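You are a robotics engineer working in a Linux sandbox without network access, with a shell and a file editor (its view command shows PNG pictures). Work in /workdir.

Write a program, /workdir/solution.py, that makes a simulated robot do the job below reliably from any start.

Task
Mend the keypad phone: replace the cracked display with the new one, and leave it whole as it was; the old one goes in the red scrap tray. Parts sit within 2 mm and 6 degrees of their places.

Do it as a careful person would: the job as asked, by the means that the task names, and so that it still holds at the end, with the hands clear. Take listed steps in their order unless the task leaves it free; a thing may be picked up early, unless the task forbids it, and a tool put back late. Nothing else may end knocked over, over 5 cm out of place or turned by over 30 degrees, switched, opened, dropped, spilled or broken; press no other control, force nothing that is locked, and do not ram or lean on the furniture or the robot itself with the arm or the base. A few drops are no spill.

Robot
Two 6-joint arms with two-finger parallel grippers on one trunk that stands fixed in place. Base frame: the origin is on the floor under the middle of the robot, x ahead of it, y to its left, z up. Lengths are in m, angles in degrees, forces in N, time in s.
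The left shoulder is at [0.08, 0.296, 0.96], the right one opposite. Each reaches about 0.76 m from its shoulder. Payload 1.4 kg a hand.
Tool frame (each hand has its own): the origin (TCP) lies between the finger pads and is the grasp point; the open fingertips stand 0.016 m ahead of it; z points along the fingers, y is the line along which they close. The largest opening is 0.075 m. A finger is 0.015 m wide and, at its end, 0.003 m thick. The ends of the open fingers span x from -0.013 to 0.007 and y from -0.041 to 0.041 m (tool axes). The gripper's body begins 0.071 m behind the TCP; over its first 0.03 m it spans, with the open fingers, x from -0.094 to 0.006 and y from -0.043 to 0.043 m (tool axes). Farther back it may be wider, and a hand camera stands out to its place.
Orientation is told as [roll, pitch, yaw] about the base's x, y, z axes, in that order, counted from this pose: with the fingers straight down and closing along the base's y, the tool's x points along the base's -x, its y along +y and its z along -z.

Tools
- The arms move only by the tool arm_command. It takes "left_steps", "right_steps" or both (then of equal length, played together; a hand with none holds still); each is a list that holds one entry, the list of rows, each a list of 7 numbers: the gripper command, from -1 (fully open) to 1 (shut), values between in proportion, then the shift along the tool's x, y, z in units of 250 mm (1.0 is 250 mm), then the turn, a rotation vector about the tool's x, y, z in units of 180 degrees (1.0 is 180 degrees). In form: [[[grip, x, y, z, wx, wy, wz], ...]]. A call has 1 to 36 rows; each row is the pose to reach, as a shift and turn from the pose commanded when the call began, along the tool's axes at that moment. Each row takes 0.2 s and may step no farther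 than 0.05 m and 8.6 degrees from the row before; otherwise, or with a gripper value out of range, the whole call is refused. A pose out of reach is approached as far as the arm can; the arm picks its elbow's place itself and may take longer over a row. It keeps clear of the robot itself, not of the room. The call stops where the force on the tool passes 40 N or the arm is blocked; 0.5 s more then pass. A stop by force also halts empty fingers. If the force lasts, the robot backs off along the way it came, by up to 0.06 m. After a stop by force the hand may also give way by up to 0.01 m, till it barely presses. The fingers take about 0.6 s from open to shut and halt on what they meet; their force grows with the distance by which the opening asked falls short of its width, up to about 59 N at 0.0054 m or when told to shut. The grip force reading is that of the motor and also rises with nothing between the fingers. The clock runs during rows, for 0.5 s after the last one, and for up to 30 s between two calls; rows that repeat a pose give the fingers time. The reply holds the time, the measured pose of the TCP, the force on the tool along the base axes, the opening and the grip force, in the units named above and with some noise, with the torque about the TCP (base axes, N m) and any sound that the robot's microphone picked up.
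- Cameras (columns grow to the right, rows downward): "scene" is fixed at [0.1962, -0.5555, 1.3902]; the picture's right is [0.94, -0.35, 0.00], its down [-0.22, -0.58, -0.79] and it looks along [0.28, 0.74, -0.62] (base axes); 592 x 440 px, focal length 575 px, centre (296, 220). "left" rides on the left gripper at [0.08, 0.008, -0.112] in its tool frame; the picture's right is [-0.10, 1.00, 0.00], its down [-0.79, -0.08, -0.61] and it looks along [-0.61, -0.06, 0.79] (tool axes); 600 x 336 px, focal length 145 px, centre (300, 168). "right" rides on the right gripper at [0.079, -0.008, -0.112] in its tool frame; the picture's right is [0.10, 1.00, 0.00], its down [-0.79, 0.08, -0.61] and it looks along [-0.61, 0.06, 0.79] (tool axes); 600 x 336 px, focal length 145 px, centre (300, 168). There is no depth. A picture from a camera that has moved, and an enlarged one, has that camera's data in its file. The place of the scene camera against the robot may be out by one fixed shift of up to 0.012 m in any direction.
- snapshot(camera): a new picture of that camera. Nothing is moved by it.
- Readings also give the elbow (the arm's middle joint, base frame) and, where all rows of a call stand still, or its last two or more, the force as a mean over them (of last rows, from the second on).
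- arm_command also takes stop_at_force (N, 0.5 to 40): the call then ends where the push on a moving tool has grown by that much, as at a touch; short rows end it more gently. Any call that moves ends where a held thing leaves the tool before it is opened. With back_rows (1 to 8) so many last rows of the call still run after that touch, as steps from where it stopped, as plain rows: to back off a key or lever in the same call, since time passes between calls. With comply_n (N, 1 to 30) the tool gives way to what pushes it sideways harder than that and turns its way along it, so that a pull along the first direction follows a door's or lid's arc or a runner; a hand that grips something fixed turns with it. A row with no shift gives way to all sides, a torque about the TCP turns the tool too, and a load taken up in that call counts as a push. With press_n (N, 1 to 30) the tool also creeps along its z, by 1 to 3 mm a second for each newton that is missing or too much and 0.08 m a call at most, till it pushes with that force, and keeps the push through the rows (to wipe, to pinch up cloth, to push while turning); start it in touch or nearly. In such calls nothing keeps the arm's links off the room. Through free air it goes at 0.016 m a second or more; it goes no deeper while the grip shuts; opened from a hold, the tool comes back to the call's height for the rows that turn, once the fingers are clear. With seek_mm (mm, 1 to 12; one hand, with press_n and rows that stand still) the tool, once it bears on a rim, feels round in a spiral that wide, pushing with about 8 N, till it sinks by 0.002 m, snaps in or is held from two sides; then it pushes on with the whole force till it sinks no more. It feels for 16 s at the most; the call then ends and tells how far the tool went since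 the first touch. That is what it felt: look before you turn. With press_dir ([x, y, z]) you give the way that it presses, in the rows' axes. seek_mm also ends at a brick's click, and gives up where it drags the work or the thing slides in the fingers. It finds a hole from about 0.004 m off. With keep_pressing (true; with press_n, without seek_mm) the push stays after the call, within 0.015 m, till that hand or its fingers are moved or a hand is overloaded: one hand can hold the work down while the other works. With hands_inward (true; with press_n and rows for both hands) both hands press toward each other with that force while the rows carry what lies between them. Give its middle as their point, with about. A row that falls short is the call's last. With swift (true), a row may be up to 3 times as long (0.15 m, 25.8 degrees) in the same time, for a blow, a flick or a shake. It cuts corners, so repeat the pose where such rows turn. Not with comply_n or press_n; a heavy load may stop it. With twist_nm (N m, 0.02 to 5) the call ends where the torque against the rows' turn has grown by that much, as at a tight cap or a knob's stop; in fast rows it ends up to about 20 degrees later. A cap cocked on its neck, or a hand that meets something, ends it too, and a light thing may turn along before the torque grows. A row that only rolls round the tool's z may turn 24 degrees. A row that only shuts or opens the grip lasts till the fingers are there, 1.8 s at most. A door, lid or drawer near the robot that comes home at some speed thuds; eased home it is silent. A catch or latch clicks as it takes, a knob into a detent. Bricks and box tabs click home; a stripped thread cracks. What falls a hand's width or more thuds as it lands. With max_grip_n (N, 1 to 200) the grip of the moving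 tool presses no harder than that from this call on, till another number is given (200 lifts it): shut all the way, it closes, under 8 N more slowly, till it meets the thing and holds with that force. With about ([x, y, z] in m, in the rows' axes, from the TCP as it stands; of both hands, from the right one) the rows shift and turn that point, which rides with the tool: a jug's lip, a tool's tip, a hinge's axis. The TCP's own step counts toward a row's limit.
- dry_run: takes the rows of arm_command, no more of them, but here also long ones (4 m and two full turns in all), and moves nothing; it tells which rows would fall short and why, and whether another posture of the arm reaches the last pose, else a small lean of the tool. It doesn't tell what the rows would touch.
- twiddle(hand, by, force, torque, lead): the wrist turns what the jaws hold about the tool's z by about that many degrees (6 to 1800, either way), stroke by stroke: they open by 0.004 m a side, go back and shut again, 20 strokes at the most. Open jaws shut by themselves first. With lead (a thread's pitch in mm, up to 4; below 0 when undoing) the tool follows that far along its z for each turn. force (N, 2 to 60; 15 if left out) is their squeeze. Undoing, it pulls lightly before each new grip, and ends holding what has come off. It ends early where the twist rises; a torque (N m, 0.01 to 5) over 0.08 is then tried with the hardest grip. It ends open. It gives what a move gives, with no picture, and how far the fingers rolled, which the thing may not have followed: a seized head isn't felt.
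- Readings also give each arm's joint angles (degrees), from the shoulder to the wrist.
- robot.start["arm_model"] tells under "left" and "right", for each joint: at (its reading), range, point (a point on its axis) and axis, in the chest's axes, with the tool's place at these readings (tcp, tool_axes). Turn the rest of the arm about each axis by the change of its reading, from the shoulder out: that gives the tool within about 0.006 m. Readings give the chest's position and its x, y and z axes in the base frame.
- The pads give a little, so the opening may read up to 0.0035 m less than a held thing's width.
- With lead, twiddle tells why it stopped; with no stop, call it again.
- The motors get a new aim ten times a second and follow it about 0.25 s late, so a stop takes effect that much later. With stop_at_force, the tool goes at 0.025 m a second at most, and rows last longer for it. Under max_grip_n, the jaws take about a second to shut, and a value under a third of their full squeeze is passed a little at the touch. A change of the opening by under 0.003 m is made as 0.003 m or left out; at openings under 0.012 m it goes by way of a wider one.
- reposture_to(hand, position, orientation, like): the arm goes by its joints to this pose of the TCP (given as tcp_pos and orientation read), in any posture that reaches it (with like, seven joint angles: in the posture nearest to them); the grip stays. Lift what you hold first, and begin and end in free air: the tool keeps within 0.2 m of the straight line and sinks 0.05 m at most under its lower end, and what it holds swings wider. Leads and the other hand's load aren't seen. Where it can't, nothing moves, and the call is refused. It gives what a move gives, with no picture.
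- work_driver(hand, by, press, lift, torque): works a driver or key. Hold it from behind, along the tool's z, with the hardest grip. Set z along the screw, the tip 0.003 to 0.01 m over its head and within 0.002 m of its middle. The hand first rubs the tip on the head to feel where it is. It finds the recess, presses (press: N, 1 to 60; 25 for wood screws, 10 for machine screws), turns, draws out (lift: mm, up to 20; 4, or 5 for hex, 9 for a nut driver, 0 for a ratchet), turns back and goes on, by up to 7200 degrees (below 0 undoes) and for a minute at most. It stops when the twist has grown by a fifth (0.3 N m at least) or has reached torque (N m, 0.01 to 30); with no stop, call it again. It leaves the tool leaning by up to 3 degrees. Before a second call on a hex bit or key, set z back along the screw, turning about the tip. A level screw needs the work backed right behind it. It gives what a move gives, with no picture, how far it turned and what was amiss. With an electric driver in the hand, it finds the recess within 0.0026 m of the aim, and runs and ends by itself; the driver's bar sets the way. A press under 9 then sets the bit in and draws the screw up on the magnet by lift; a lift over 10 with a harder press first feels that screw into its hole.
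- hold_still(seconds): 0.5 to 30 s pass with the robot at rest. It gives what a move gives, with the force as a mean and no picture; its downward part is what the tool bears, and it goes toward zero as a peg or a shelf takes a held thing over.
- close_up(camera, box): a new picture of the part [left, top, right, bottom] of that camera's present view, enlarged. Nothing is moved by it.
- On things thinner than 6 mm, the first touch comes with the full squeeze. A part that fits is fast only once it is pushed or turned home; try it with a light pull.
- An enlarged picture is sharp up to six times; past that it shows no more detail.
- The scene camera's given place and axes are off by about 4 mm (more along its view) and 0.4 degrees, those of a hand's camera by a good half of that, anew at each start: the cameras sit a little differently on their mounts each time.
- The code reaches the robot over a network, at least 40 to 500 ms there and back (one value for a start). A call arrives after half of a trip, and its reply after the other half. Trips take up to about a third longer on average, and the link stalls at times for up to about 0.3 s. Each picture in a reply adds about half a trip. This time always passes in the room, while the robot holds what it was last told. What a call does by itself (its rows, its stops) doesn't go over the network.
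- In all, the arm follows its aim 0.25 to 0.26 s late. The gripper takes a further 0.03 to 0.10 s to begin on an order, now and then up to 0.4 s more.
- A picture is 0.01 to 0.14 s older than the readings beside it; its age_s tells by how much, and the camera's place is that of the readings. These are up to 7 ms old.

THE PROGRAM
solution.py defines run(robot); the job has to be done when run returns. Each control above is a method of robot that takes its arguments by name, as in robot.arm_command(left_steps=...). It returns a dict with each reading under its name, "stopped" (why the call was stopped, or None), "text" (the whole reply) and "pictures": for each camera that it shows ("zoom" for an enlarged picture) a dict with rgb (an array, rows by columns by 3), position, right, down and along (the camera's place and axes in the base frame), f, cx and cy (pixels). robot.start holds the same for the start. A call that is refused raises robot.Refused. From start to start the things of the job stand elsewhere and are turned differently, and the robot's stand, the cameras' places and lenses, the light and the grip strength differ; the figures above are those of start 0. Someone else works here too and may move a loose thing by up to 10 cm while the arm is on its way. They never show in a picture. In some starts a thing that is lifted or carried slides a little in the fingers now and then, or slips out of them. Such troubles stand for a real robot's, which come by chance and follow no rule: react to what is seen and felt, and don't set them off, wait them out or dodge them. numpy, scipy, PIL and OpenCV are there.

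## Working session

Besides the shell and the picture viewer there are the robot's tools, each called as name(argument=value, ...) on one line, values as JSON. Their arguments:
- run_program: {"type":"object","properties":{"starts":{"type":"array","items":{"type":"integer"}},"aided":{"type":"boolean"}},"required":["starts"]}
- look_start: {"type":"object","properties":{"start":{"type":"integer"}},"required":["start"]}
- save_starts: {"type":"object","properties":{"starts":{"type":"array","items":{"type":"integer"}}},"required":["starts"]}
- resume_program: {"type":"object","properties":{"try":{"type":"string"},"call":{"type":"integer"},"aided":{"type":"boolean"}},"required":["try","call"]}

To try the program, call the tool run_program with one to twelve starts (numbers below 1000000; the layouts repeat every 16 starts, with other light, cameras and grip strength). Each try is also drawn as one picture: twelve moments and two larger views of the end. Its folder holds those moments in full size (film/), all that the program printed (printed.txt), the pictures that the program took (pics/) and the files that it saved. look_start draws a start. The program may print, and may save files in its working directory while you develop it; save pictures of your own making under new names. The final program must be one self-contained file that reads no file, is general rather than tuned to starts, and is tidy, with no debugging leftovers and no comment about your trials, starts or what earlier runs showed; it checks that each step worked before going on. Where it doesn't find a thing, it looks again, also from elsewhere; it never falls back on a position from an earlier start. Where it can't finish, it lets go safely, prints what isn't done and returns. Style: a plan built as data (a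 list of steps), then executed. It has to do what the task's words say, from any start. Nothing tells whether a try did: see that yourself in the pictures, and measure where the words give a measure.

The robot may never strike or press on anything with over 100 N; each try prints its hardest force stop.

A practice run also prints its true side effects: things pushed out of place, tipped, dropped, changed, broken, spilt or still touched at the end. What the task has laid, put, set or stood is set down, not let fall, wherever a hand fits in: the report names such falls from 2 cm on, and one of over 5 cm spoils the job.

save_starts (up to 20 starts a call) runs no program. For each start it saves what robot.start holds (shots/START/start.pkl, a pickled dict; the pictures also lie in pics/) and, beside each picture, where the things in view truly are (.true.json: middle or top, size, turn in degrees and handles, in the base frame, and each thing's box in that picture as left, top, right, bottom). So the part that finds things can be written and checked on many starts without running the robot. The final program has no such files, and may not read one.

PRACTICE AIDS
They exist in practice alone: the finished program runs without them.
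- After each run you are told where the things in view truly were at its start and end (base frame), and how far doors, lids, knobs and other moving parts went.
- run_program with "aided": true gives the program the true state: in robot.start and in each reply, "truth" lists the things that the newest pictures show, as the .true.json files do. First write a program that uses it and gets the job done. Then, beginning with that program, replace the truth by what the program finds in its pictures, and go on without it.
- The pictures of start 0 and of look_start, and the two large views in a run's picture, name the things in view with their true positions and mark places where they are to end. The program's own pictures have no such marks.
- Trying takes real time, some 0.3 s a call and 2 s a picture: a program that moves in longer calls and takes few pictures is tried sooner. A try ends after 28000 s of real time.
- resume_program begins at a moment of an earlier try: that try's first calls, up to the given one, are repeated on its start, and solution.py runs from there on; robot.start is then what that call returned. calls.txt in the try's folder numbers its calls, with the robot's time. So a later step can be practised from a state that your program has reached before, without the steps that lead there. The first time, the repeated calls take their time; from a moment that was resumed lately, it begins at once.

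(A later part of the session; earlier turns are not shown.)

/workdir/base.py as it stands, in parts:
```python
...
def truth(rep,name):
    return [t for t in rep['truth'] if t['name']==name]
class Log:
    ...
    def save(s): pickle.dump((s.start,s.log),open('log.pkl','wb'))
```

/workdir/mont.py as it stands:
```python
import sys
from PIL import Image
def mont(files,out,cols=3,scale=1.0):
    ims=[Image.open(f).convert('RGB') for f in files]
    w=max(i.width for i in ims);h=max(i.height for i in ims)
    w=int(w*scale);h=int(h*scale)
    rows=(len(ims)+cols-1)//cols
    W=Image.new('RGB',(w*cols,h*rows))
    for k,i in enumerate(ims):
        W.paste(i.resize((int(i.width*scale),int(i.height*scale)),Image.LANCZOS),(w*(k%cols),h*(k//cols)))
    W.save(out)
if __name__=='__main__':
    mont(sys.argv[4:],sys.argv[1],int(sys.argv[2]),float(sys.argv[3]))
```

```bash
cd /workdir; cat > kin.py <<'EOF'
import numpy as np
from scipy.spatial.transform import Rotation as Rot
IDX=[0,1,3,4,5,6]
class Kin:
    def __init__(s,start,side):
        m=start['arm_model'][side]
        s.at=np.radians(np.array(m['at'])[IDX]);s.pt=np.array(m['point'])[IDX]+[0,0,0.96];ax=np.array(m['axis'])[IDX];s.ax=ax/np.linalg.norm(ax,axis=1)[:,None]
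        s.T0=np.eye(4);s.T0[:3,:3]=Rot.from_matrix(np.array(m['tool_axes']).T).as_matrix();s.T0[:3,3]=np.array(m['tcp'])+[0,0,0.96]
    def fk(s,q,jac=False):
        T=np.eye(4);A=[];P=[]
        for i in range(6):
            A.append(T[:3,:3]@s.ax[i]);P.append(T[:3,:3]@s.pt[i]+T[:3,3])
            R=Rot.from_rotvec(s.ax[i]*(q[i]-s.at[i])).as_matrix()
            E=np.eye(4);E[:3,:3]=R;E[:3,3]=s.pt[i]-R@s.pt[i];T=T@E
        T=T@s.T0
        if jac:
            A=np.array(A);P=np.array(P)
            return T,np.vstack([np.cross(A,T[:3,3]-P).T,A.T])
        return T
    def ik(s,T,q):
        q=np.array(q,float)
        for _ in range(20):
            F,J=s.fk(q,True)
            e=np.r_[T[:3,3]-F[:3,3],Rot.from_matrix(T[:3,:3]@F[:3,:3].T).as_rotvec()]
            q+=np.linalg.solve(J,e)
            if np.abs(e).max()<1e-8:break
        return q
EOF
cat > an1.py <<'EOF'
import pickle,sys,numpy as np
from kin import *
import matplotlib
EOF
python3 -c "import matplotlib" ; cat > an1.py <<'EOF'
import pickle,sys,numpy as np
from kin import *
np.set_printoptions(suppress=True,linewidth=200,precision=2)
st,log=pickle.load(open(sys.argv[1]+'/log.pkl','rb'))
K=Kin(st,'left')
print(K.pt,K.T0)
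qp=None
for n,kw,r in log:
    if n=='note':
        tag,C,M,t,j,f=kw
        q0=np.radians(np.array(j)[IDX])
        qm=K.ik(M,q0);qc=K.ik(C,q0)
        if qp is None:qp=qm
        print(f'{tag:8s}',np.degrees(qc-qm),np.degrees(qm-qp),np.round((M[:3,3]-C[:3,3])*1000,1), round(float(np.degrees(np.abs(qm-q0).max())),2))
        qp=qm
EOF
python3 an1.py runs/004_start0
```

```text
[[0.06 0.3  0.92]
 [0.08 0.3  0.96]
 [0.12 0.29 1.22]
 [0.36 0.24 1.27]
 [0.4  0.23 1.19]
 [0.36 0.24 1.16]] [[-1.    0.    0.01  0.32]
 [ 0.    1.   -0.    0.24]
 [-0.01 -0.   -1.    1.03]
 [ 0.    0.    0.    1.  ]]
a        [ 0.32  0.63 -0.14 -0.71  0.22 -0.28] [0. 0. 0. 0. 0. 0.] [-2.   3.   4.4] 0.05
b        [ 0.19  0.43  1.03 -0.84  0.14 -0.42] [  0.13   1.52   7.76 -10.14   0.08   0.13] [2.3 0.  7.7] 0.06
hold     [ 0.21  0.36  1.2  -1.02  0.19 -0.39] [-0.02  0.07 -0.16  0.18 -0.04 -0.02] [2.2 0.1 7.8] 0.22
hold     [ 0.2   0.4   1.09 -0.95  0.19 -0.3 ] [ 0.01 -0.05  0.11 -0.06 -0.   -0.09] [2.1 0.1 7.7] 0.11
hold     [ 0.19  0.42  1.   -0.89  0.19 -0.31] [ 0.01 -0.02  0.08 -0.06  0.    0.01] [2.  0.1 7.5] 0.09
hold     [ 0.19  0.44  0.92 -0.83  0.19 -0.31] [ 0.01 -0.02  0.08 -0.06  0.    0.01] [1.9 0.1 7.3] 0.1
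hold     [ 0.18  0.36  1.05 -0.97  0.23 -0.32] [ 0.01  0.08 -0.13  0.14 -0.04  0.01] [1.7 0.  7.2] 0.17
hold     [ 0.18  0.37  0.95 -0.88  0.23 -0.32] [ 0.01 -0.01  0.1  -0.08  0.    0.01] [1.6 0.  6.9] 0.08
hold     [ 0.16  0.36  0.92 -0.88  0.14 -0.34] [ 0.01  0.01  0.04 -0.01  0.09  0.01] [1.5 0.2 6.7] 0.1
hold     [ 0.17  0.29  1.   -0.98  0.18 -0.33] [-0.    0.07 -0.09  0.11 -0.04 -0.01] [1.3 0.2 6.5] 0.23
ax0 2    [ 0.16  0.65  0.14 -0.57  0.23 -0.34] [-0.09  0.2  -0.2   0.09 -0.04 -0.09] [-0.3  0.7  5.7] 0.23
ax0 4    [ 0.09  0.58  0.   -0.05  0.19 -0.31] [-0.03  0.64 -0.95 -0.01  0.04 -0.13] [ 0.8 -0.3  4.5] 0.08
ax0 6    [ 0.03  0.59 -0.06  0.14  0.24 -0.37] [-0.04  0.59 -1.06  0.34 -0.05 -0.04] [ 1.  -1.1  4.2] 0.24
ax0 8    [-0.03  0.8  -0.47  0.52  0.15 -0.44] [-0.04  0.4  -0.74  0.17  0.09 -0.04] [ 1.  -1.4  4.2] 0.08
ax0 10   [-0.12  0.78 -0.26  0.41  0.11 -0.42] [-0.01  0.64 -1.4   0.66  0.04 -0.11] [ 1.3 -2.2  5. ] 0.09
ax0 12   [-0.19  0.56 -0.14  0.43  0.15 -0.49] [-0.03  0.86 -1.34  0.57 -0.04 -0.03] [ 1.1 -2.9  3.7] 0.08
ax0 14   [-0.25  0.73 -0.25  0.45  0.11 -0.45] [-0.03  0.49 -1.16  0.58  0.04 -0.13] [ 1.  -3.3  4.7] 0.18
ax0 16   [-0.35  0.64  0.02  0.28  0.11 -0.55] [ 0.    0.78 -1.58  0.8   0.    0.  ] [ 0.9 -4.2  5.1] 0.09
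ax0 14   [-0.24  0.05  1.1  -0.22  0.11 -0.44] [-0.01 -0.1   0.23 -0.13 -0.   -0.01] [ 2.7 -4.   4.9] 0.13
ax0 12   [-0.12 -0.35  0.75 -0.63  0.22 -0.31] [-0.03 -0.26  1.62 -0.19 -0.11 -0.03] [-0.8 -1.5  0.3] 0.07
ax0 10   [-0.12 -0.92  0.96 -0.94  0.2  -0.22] [ 0.1  -0.07  1.02 -0.28  0.02  0.  ] [-2.2 -0.8 -3.3] 0.07
ax0 8    [-0.06 -1.49  0.77 -0.98  0.14 -0.16] [ 0.03 -0.05  1.38 -0.52  0.06  0.04] [-4.1  0.9 -8.5] 0.13
ax0 6    [ 0.03 -1.44  0.79 -0.92  0.19 -0.08] [ 0.02 -0.66  1.13 -0.6  -0.05  0.01] [-3.4  1.2 -8. ] 0.08
ax0 4    [ 0.08 -1.51  0.89 -0.95  0.19 -0.03] [ 0.05 -0.52  1.01 -0.49 -0.    0.05] [-3.   1.5 -8.1] 0.06
ax0 2    [ 0.16 -1.47  0.81 -0.91  0.18  0.16] [ 0.02 -0.62  1.18 -0.56  0.   -0.08] [-2.7  2.2 -8.1] 0.12
ax0 0    [ 0.16 -1.45  0.91 -1.17  0.14  0.15] [ 0.1  -0.59  0.96 -0.24  0.04  0.11] [-3.1  2.5 -7.3] 0.13
ax0 -2   [ 0.25 -1.37  0.64 -0.84  0.19  0.25] [ 0.01 -0.63  1.31 -0.81 -0.05  0.  ] [-2.6  3.  -7.9] 0.08
ax0 -4   [ 0.26 -1.34  0.65 -0.88  0.19  0.25] [ 0.1  -0.57  1.   -0.43 -0.    0.1 ] [-2.6  3.  -7.6] 0.08
ax0 -6   [ 0.31 -1.54  0.87 -0.9   0.19  0.31] [ 0.04 -0.34  0.78 -0.44 -0.    0.04] [-1.9  3.2 -8.2] 0.06
ax0 -8   [ 0.31 -1.47  0.85 -0.95  0.19  0.31] [ 0.11 -0.59  0.99 -0.4  -0.    0.11] [-2.   3.2 -7.7] 0.05
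ax0 -6   [ 0.22 -0.97 -0.11 -0.49  0.19  0.22] [-0.02  0.02 -0.01 -0.01  0.   -0.02] [-3.9  3.3 -7.8] 0.13
ax0 -4   [ 0.16 -0.61  0.21 -0.28  0.21  0.16] [-0.04  0.17 -1.31  0.25 -0.02 -0.04] [-1.1  1.3 -3.9] 0.08
ax0 -2   [ 0.07 -0.06  0.07  0.16  0.14  0.07] [-0.02 -0.01 -0.87  0.03  0.07 -0.02] [ 0.9 -0.2 -0.3] 0.07
ax0 0    [ 0.12  0.38 -0.02  0.17  0.19  0.02] [-0.15  0.12 -0.95  0.47 -0.05 -0.05] [ 1.5 -0.2  2.7] 0.02
ax1 2    [-0.07 -0.02  0.77 -0.13  0.15 -0.27] [-0.02  0.13 -0.29  0.07  0.04  0.08] [ 2.3 -2.3  2.9] 0.29
ax1 4    [-0.23 -0.17  1.08 -0.19  0.1  -0.43] [-0.05 -0.1   0.17 -0.16  0.04 -0.05] [ 2.6 -3.8  3. ] 0.22
ax1 6    [-0.34 -0.4   1.02 -0.44  0.14 -0.44] [-0.11 -0.02  0.54  0.02 -0.03 -0.21] [ 0.6 -3.9  1. ] 0.18
ax1 8    [-0.24 -0.54  0.92 -0.52  0.17 -0.34] [-0.31 -0.11  0.56 -0.14 -0.04 -0.31] [-0.1 -2.8 -0.5] 0.08
ax1 10   [-0.34 -0.74  0.67 -0.65  0.11 -0.44] [-0.12 -0.05  0.71 -0.08  0.06 -0.12] [-2.4 -2.4 -2.9] 0.09
ax1 12   [-0.22 -1.    0.77 -0.89  0.18 -0.32] [-0.34  0.02  0.36  0.03 -0.07 -0.34] [-3.1 -1.2 -4.5] 0.15
ax1 14   [-0.25 -1.2   1.1  -1.02  0.18 -0.35] [-0.19 -0.04  0.11 -0.08  0.   -0.19] [-2.6 -1.7 -4.7] 0.08
ax1 16   [-0.25 -1.45  1.07 -1.1   0.11 -0.35] [-0.22  0.01  0.47 -0.12  0.06 -0.21] [-3.5 -1.1 -6.6] 0.27
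ax1 14   [-0.17 -1.08  0.39 -0.79  0.11 -0.17] [ 0.14 -0.13  0.24 -0.11 -0.    0.04] [-4.3 -0.  -6.6] 0.03
ax1 12   [ 0.07 -0.86 -0.06 -0.57  0.11  0.07] [-0.03  0.01  0.01 -0.02  0.   -0.03] [-4.2  2.2 -6.7] 0.08
ax1 10   [ 0.14 -0.74 -0.16 -0.45  0.17  0.24] [ 0.15  0.13 -0.35  0.09 -0.05  0.05] [-3.7  2.5 -6.3] 0.08
ax1 8    [ 0.29 -0.48  0.02 -0.26  0.1   0.39] [ 0.07 -0.02 -0.64  0.03  0.06  0.07] [-1.   2.8 -3.6] 0.12
ax1 6    [ 0.33 -0.14 -0.47  0.03  0.16  0.43] [ 0.17 -0.08  0.02 -0.07 -0.05  0.17] [-1.3  3.2 -3.1] 0.13
ax1 4    [ 0.36  0.09 -0.5   0.27  0.17  0.46] [ 0.18  0.02 -0.44 -0.02 -0.02  0.18] [ 0.1  2.8 -1.5] 0.26
ax1 2    [ 0.36  0.14 -0.21  0.24  0.14  0.46] [ 0.21  0.21 -0.78  0.26  0.03  0.21] [1.5 2.3 0.1] 0.12
ax1 0    [ 0.34  0.35 -0.24  0.29  0.15  0.44] [ 0.23  0.05 -0.46  0.18 -0.01  0.23] [1.9 1.9 1.6] 0.19
ax1 -2   [ 0.31  0.71 -0.47  0.52  0.2   0.4 ] [ 0.25 -0.09 -0.27  0.01 -0.05  0.25] [2.3 1.2 3.4] 0.09
ax1 -4   [ 0.24  0.87 -0.53  0.51  0.15  0.24] [ 0.28  0.12 -0.45  0.24  0.05  0.38] [2.1 0.8 4.4] 0.1
ax1 -6   [ 0.31  0.81 -0.31  0.35  0.15  0.3 ] [ 0.14  0.34 -0.75  0.41  0.    0.14] [2.6 1.2 4.9] 0.15
ax1 -8   [ 0.28  0.63 -0.14  0.36  0.14  0.38] [ 0.24  0.46 -0.7   0.24  0.    0.14] [3.  0.8 4.2] 0.16
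ax1 -6   [0.15 0.49 0.19 0.3  0.19 0.14] [-0.08 -0.14  0.2  -0.2  -0.05  0.03] [ 3.3 -0.8  4.4] 0.05
ax1 -4   [ 0.    0.21  0.66  0.11  0.19 -0.  ] [-0.06 -0.    0.05 -0.05 -0.   -0.06] [ 3.5 -2.3  4.2] 0.06
ax1 -2   [-0.01  0.04  0.51 -0.15  0.14 -0.21] [-0.2  -0.1   0.67  0.01  0.05 -0.  ] [ 1.4 -1.3  2.3] 0.06
ax1 0    [-0.2  -0.26  1.   -0.43  0.18 -0.3 ] [-0.02  0.03  0.02  0.05 -0.04 -0.12] [ 1.2 -3.1  2. ] 0.02
ax2 2    [-0.21 -0.33  0.68 -0.03  0.18 -0.31] [ 0.01 -0.03  0.05 -0.03  0.    0.01] [ 1.1 -3.1 -0. ] 0.03
ax2 4    [-0.15 -0.38  0.36  0.34  0.18 -0.25] [-0.06 -0.05  0.05  0.   -0.   -0.06] [ 1.2 -2.6 -1.8] 0.08
ax2 6    [-0.14 -0.55  0.21  0.42  0.18 -0.24] [-0.01  0.07 -0.14  0.29  0.   -0.01] [ 0.6 -2.2 -3.7] 0.06
ax2 8    [-0.15 -0.66  0.05  0.25  0.17 -0.25] [ 0.01  0.02 -0.12  0.55  0.01  0.01] [-1.  -1.5 -5.2] 0.08
ax2 10   [-0.12 -0.77 -0.21  0.4   0.17 -0.22] [-0.03  0.01 -0.03  0.24  0.   -0.03] [-1.7 -0.9 -7.1] 0.08
ax2 12   [-0.12 -0.87 -0.33  0.49  0.12 -0.22] [-0.    0.02 -0.18  0.29  0.05  0.  ] [-2.  -0.6 -8.4] 0.09
ax2 14   [-0.17 -0.95 -0.29  0.51  0.12 -0.27] [ 0.05 -0.01 -0.36  0.36 -0.    0.05] [-2.  -1.1 -8.8] 0.08
ax2 16   [-0.1  -1.01 -0.31  0.6   0.12 -0.2 ] [-0.07 -0.02 -0.29  0.31  0.   -0.07] [-1.6 -0.6 -9.4] 0.1
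ax2 14   [-0.24 -0.9   0.02  0.3   0.17 -0.34] [ 0.14 -0.03 -0.01 -0.09 -0.05  0.14] [-1.7 -2.  -7.2] 0.05
ax2 12   [-0.14 -0.91  0.47 -0.23  0.21 -0.24] [-0.1   0.09 -0.14  0.14 -0.04 -0.1 ] [-1.5 -1.3 -5.3] 0.19
ax2 10   [-0.16 -0.74  0.63 -0.48  0.17 -0.26] [ 0.02 -0.08  0.13 -0.14  0.04  0.02] [-1.4 -1.4 -3.2] 0.07
ax2 8    [-0.16 -0.67  0.77 -0.82  0.12 -0.26] [-0.    0.01  0.15 -0.03  0.05 -0.  ] [-1.9 -1.  -1.9] 0.11
ax2 6    [-0.14 -0.58  1.   -1.    0.17 -0.24] [-0.02  0.01  0.06 -0.2  -0.05 -0.02] [-1.4 -1.2 -0.3] 0.15
ax2 4    [-0.15 -0.44  0.55 -0.83  0.12 -0.25] [ 0.01 -0.05  0.73 -0.55  0.05  0.01] [-2.4 -0.7 -1. ] 0.08
ax2 2    [-0.1  -0.35  0.75 -0.98  0.17 -0.3 ] [-0.05  0.01  0.08 -0.22 -0.05  0.05] [-1.9 -0.7  0.5] 0.14
ax2 0    [-0.15 -0.29  0.89 -1.1   0.13 -0.25] [ 0.05  0.04  0.12 -0.26  0.04 -0.05] [-1.6 -1.1  1.6] 0.15
ax2 -2   [-0.14  0.03  0.35 -0.75  0.17 -0.24] [-0.01 -0.21  0.8  -0.72 -0.05 -0.01] [-2.  -1.   1.8] 0.19
ax2 -4   [-0.11  0.03  0.42 -0.72  0.13 -0.31] [-0.04  0.11  0.19 -0.39  0.04  0.06] [-1.5 -0.8  2.1] 0.07
ax2 -6   [-0.12  0.18  0.51 -0.83  0.18 -0.22] [ 0.02 -0.03  0.16 -0.26 -0.05 -0.08] [-1.2 -1.2  3.6] 0.1
ax2 -8   [-0.08  0.2   0.84 -1.09  0.13 -0.28] [-0.05  0.09 -0.09 -0.1   0.04  0.05] [-0.5 -1.   5.2] 0.15
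ax2 -6   [-0.09  0.18  0.3  -0.53  0.13 -0.29] [ 0.01 -0.1   0.3  -0.2  -0.    0.01] [-0.9 -0.9  2.7] 0.1
ax2 -4   [-0.1   0.05  0.05 -0.14  0.13 -0.3 ] [ 0.01  0.02  0.   -0.02 -0.    0.01] [-0.9 -1.   0.5] 0.06
ax2 -2   [-0.12 -0.08 -0.09  0.03  0.18 -0.22] [ 0.03  0.02 -0.12  0.2  -0.04 -0.07] [-1.2 -1.2 -1.1] 0.07
ax2 0    [-0.06 -0.11 -0.29  0.49  0.18 -0.26] [-0.06 -0.08 -0.05 -0.09 -0.    0.04] [-0.3 -1.1 -2.3] 0.17
view     [-0.2  -1.12  0.08  0.76  0.12 -0.39] [-2.03 -2.82 -0.16  3.34  0.06 -2.03] [ 0.4 -2.4 -8.6] 0.08
view     [ 0.28  0.74 -0.4   0.56  0.2   0.48] [ 4.79  6.6  -8.5   0.73 -0.08  4.39] [3.  0.6 4. ] 0.07
view     [-0.15  0.88 -0.55  0.63  0.17  0.64] [ -1.3    7.8  -15.3    7.43   0.03  28.1 ] [ 1.9 -2.5  4.6] 0.21
view     [-0.23 -1.02  0.3  -0.3   0.06  0.37] [ -4.05 -11.15  24.28 -11.14   0.11  26.15] [-2.6 -0.7 -6.2] 0.07
view     [-0.18 -1.21  0.49 -0.55  0.02  0.42] [-2.72 -0.57  1.23 -0.42  0.04 27.27] [-3.1 -0.1 -6.7] 0.18
view     [-0.21 -1.09  0.37 -0.54  0.    0.49] [-3.06 -6.09 11.11 -5.03  0.02 41.84] [-3.6 -0.4 -6.3] 0.07
view     [-0.17 -0.92  0.11 -0.4   0.02  0.53] [-0.68 -6.22 11.07 -4.89 -0.02 34.33] [-4.  -0.3 -6.2] 0.11
view     [ 0.18 -1.01  0.27 -0.6  -0.07 -0.33] [  6.89 -11.78  15.52 -26.77   9.78 -73.89] [-2.1  2.4 -6.6] 0.07Traceback (most recent call last):
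  File "<string>", line 1, in <module>
    import matplotlib
ModuleNotFoundError: No module named 'matplotlib'
```

```bash
cd /workdir; ls runs/004_start0/pics/*.png; python3 mont.py m.png 3 1 $(ls runs/004_start0/pics/*zoom.png | tail -9)
```

```text
runs/004_start0/pics/000_left.png
runs/004_start0/pics/000_right.png
runs/004_start0/pics/000_scene.png
runs/004_start0/pics/016_zoom.png
runs/004_start0/pics/019_zoom.png
runs/004_start0/pics/027_zoom.png
runs/004_start0/pics/035_zoom.png
runs/004_start0/pics/043_zoom.png
runs/004_start0/pics/051_zoom.png
runs/004_start0/pics/059_zoom.png
runs/004_start0/pics/067_zoom.png
runs/004_start0/pics/075_zoom.png
runs/004_start0/pics/083_zoom.png
runs/004_start0/pics/091_zoom.png
runs/004_start0/pics/099_zoom.png
runs/004_start0/pics/107_zoom.png
runs/004_start0/pics/114_zoom.png
runs/004_start0/pics/117_zoom.png
runs/004_start0/pics/119_zoom.png
runs/004_start0/pics/121_zoom.png
runs/004_start0/pics/124_zoom.png
runs/004_start0/pics/126_zoom.png
runs/004_start0/pics/128_zoom.png
runs/004_start0/pics/131_zoom.png
```

View /workdir/m.png

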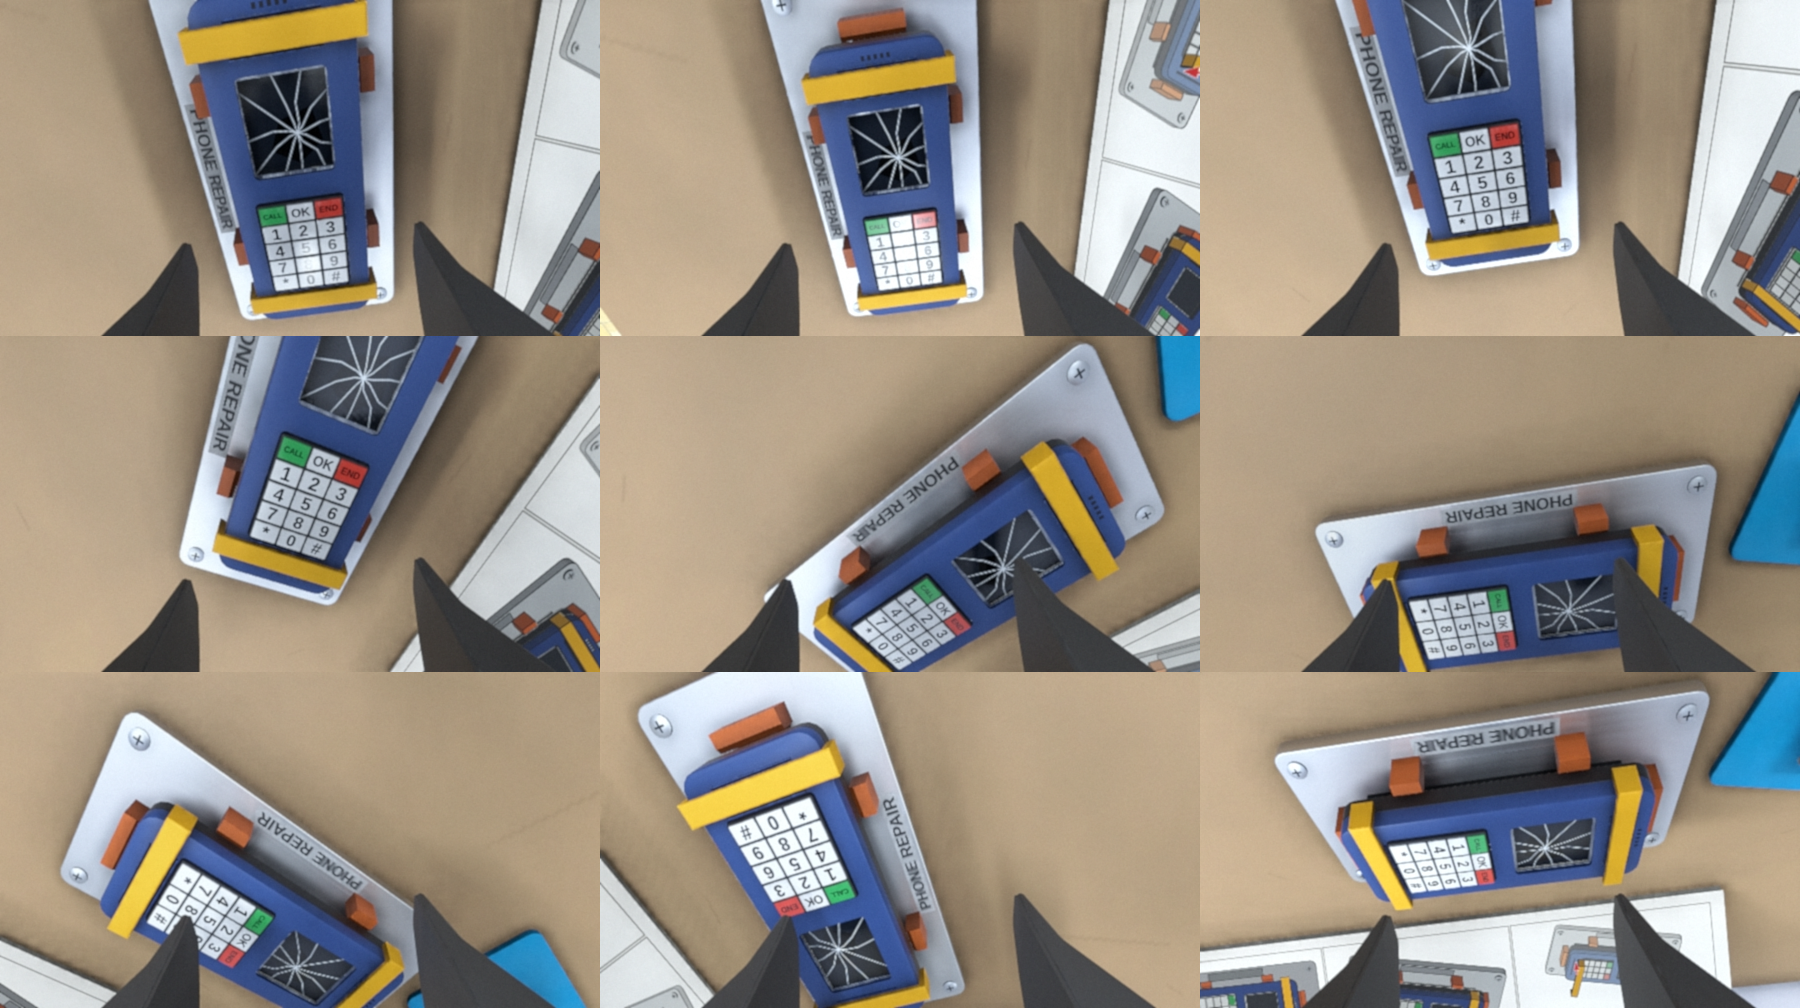

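```bash
cd /workdir; cat base.py > solution.py; cat >> solution.py <<'EOF'
def proj(p,X):
    d=np.asarray(X)-p['position'];z=d@p['along']
    return np.array([p['cx']+p['f']*(d@p['right'])/z,p['cy']+p['f']*(d@p['down'])/z]),z
def run(robot):
    robot=Log(robot)
    p=robot.start['pictures']['scene']
    for n in ['keypad phone body','new display','red scrap tray']:
        t=truth(robot.start,n)[0]
        uv,z=proj(p,t['centre'])
        w=max(50,0.1*p['f']/z*(1 if n!='new display' else .6));h=w*440/592
        try: robot.close_up(camera='scene',box=[int(uv[0]-w),int(uv[1]-h),int(uv[0]+w),int(uv[1]+h)])
        except robot.Refused as e: print(e)
    robot.save()
EOF
```

```text
(no output)
```

run_program(starts=[2,9,11], aided=true)

```text
start 2: the program ran to its end; ended at 0 s after 3 calls; force stops 0; side effects: none; picture: runs/005_start2/film.png
truly, at the start (base frame, m): new display middle [0.278, 0.222, 0.755], turned -68.0 degrees; keypad middle [0.4, 0.06, 0.775], turned -90.0 degrees; keypad phone body middle [0.4, 0.085, 0.766], turned -90.0 degrees; blue front cover middle [0.4, 0.085, 0.774], turned -90.0 degrees; yellow guard middle [0.4, 0.138, 0.773], turned -90.0 degrees; yellow guard middle [0.4, 0.032, 0.773], turned -90.0 degrees; cracked display middle [0.4, 0.109, 0.771], turned -90.0 degrees; red scrap tray inside top [0.42, -0.215, 0.744], turned -90.0 degrees; display rest board middle [0.278, 0.222, 0.746], turned -72.0 degrees; red scrap tray middle [0.42, -0.215, 0.751], turned -90.0 degrees; phone repair leaflet middle [0.578, 0.081, 0.873], turned -87.0 degrees
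truly, at the end (base frame, m): new display middle [0.278, 0.222, 0.755], turned -68.0 degrees; keypad middle [0.4, 0.06, 0.775], turned -90.0 degrees; keypad phone body middle [0.4, 0.085, 0.766], turned -90.0 degrees; blue front cover middle [0.4, 0.085, 0.774], turned -90.0 degrees; yellow guard middle [0.4, 0.138, 0.773], turned -90.0 degrees; yellow guard middle [0.4, 0.032, 0.773], turned -90.0 degrees; cracked display middle [0.4, 0.109, 0.771], turned -90.0 degrees; red scrap tray inside top [0.42, -0.215, 0.744], turned -90.0 degrees; display rest board middle [0.278, 0.222, 0.746], turned -72.0 degrees; red scrap tray middle [0.42, -0.215, 0.751], turned -90.0 degrees; phone repair leaflet middle [0.578, 0.081, 0.873], turned -87.0 degrees

start 9: the program ran to its end; ended at 0 s after 3 calls; force stops 0; side effects: none; picture: runs/005_start9/film.png
truly, at the start (base frame, m): new display middle [0.38, 0.249, 0.755], turned -54.0 degrees; keypad middle [0.4, 0.01, 0.775], turned -90.0 degrees; keypad phone body middle [0.4, 0.035, 0.766], turned -90.0 degrees; blue front cover middle [0.4, 0.035, 0.774], turned -90.0 degrees; yellow guard middle [0.4, 0.088, 0.773], turned -90.0 degrees; yellow guard middle [0.4, -0.018, 0.773], turned -90.0 degrees; cracked display middle [0.4, 0.059, 0.771], turned -90.0 degrees; red scrap tray inside top [0.42, -0.265, 0.744], turned -90.0 degrees; display rest board middle [0.38, 0.249, 0.746], turned -58.0 degrees; phone repair leaflet middle [0.578, 0.036, 0.873], turned -86.0 degrees; red scrap tray middle [0.42, -0.265, 0.751], turned -90.0 degrees
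truly, at the end (base frame, m): new display middle [0.38, 0.249, 0.755], turned -54.0 degrees; keypad middle [0.4, 0.01, 0.775], turned -90.0 degrees; keypad phone body middle [0.4, 0.035, 0.766], turned -90.0 degrees; blue front cover middle [0.4, 0.035, 0.774], turned -90.0 degrees; yellow guard middle [0.4, 0.088, 0.773], turned -90.0 degrees; yellow guard middle [0.4, -0.018, 0.773], turned -90.0 degrees; cracked display middle [0.4, 0.059, 0.771], turned -90.0 degrees; red scrap tray inside top [0.42, -0.265, 0.744], turned -90.0 degrees; display rest board middle [0.38, 0.249, 0.746], turned -58.0 degrees; phone repair leaflet middle [0.578, 0.036, 0.873], turned -86.0 degrees; red scrap tray middle [0.42, -0.265, 0.751], turned -90.0 degrees

start 11: the program ran to its end; ended at 1 s after 3 calls; force stops 0; side effects: none; picture: runs/005_start11/film.png
truly, at the start (base frame, m): new display middle [0.344, 0.187, 0.755], turned -89.0 degrees; keypad middle [0.45, 0.01, 0.775], turned -90.0 degrees; keypad phone body middle [0.45, 0.035, 0.766], turned -90.0 degrees; steel retainer middle [0.45, 0.055, 0.772], turned -90.0 degrees; blue front cover middle [0.45, 0.035, 0.774], turned -90.0 degrees; yellow guard middle [0.45, 0.088, 0.773], turned -90.0 degrees; yellow guard middle [0.45, -0.018, 0.773], turned -90.0 degrees; cracked display middle [0.45, 0.059, 0.771], turned -90.0 degrees; red scrap tray inside top [0.47, -0.265, 0.744], turned -90.0 degrees; display rest board middle [0.344, 0.187, 0.746], turned -93.0 degrees; red scrap tray middle [0.47, -0.265, 0.751], turned -90.0 degrees; phone repair leaflet middle [0.628, 0.09, 0.873], turned -84.0 degrees
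truly, at the end (base frame, m): new display middle [0.344, 0.187, 0.755], turned -89.0 degrees; keypad middle [0.45, 0.01, 0.775], turned -90.0 degrees; keypad phone body middle [0.45, 0.035, 0.766], turned -90.0 degrees; steel retainer middle [0.45, 0.055, 0.772], turned -90.0 degrees; blue front cover middle [0.45, 0.035, 0.774], turned -90.0 degrees; yellow guard middle [0.45, 0.088, 0.773], turned -90.0 degrees; yellow guard middle [0.45, -0.018, 0.773], turned -90.0 degrees; cracked display middle [0.45, 0.059, 0.771], turned -90.0 degrees; red scrap tray inside top [0.47, -0.265, 0.744], turned -90.0 degrees; display rest board middle [0.344, 0.187, 0.746], turned -93.0 degrees; red scrap tray middle [0.47, -0.265, 0.751], turned -90.0 degrees; phone repair leaflet middle [0.628, 0.09, 0.873], turned -84.0 degrees
```

```bash
cd /workdir; python3 mont.py m.png 2 1.5 runs/005_start2/pics/001_zoom.png runs/005_start9/pics/001_zoom.png runs/005_start11/pics/001_zoom.png runs/005_start9/pics/002_zoom.png
cat > vt.py <<'EOF'
import numpy as np, cv2, json, pickle
from PIL import Image
def loadpic(f):
    p=json.load(open(f.replace('.png','.json')))
    p={k:(np.array(v) if isinstance(v,list) else v) for k,v in p.items()}
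    p['rgb']=np.array(Image.open(f).convert('RGB'));return p
def camT(p):
    T=np.eye(4);R=np.array([p['right'],p['down'],p['along']]).T
    u,_,v=np.linalg.svd(R);T[:3,:3]=u@v;T[:3,3]=p['position'];return T
def projT(p,Tco,X):
    c=X@Tco[:3,:3].T+Tco[:3,3]
    return np.stack([p['cx']+p['f']*c[...,0]/c[...,2],p['cy']+p['f']*c[...,1]/c[...,2]],-1)
def rectify(p,Tco,z,xr,yr,s=8,grid=10):
    """plane z (mm) of the object frame; x to the right, y up"""
    xs=np.arange(xr[0],xr[1],1/s);ys=np.arange(yr[1],yr[0],-1/s)
    X=np.stack([*np.meshgrid(xs,ys),np.full((len(ys),len(xs)),z)],-1)/1000
    uv=(projT(p,Tco,X)-0.5).astype(np.float32)
    im=cv2.remap(p['rgb'],uv[...,0],uv[...,1],cv2.INTER_CUBIC)
    if grid:
        ov=im.copy()
        for x in range(int(np.ceil(xr[0]/grid))*grid,int(xr[1]),grid):
            c=int((x-xr[0])*s);cv2.line(ov,(c,0),(c,im.shape[0]),(0,255,0),1);cv2.putText(im,str(x),(c+2,12),0,0.4,(255,255,0),1);cv2.putText(ov,str(x),(c+2,12),0,0.4,(255,255,0),1)
        for y in range(int(np.ceil(yr[0]/grid))*grid,int(yr[1]),grid):
            c=int((yr[1]-y)*s);cv2.line(ov,(0,c),(im.shape[1],c),(0,255,0),1);cv2.putText(im,str(y),(2,c-2),0,0.4,(255,255,0),1);cv2.putText(ov,str(y),(2,c-2),0,0.4,(255,255,0),1)
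        im=cv2.addWeighted(im,0.65,ov,0.35,0)
    return im
def phoneT(x,y,yaw=-90,z=0.74):
    c,s=np.cos(np.radians(yaw)),np.sin(np.radians(yaw))
    return np.array([[c,-s,0,x],[s,c,0,y],[0,0,1,z],[0,0,0,1.]])
EOF
python3 -c "
from vt import *
p=loadpic('runs/005_start2/pics/001_zoom.png')
T=np.linalg.inv(camT(p))@phoneT(.4,.085)
a=rectify(p,T,8,(-100,100),(-55,55),8)
p=loadpic('runs/002_start6/pics/010_zoom.png')
T=np.linalg.inv(camT(p))@phoneT(.5,.135)
b=rectify(p,T,8,(-100,100),(-55,55),8)
Image.fromarray(np.vstack([a,b])).save('m2.png')
"
```

```text
(no output)
```

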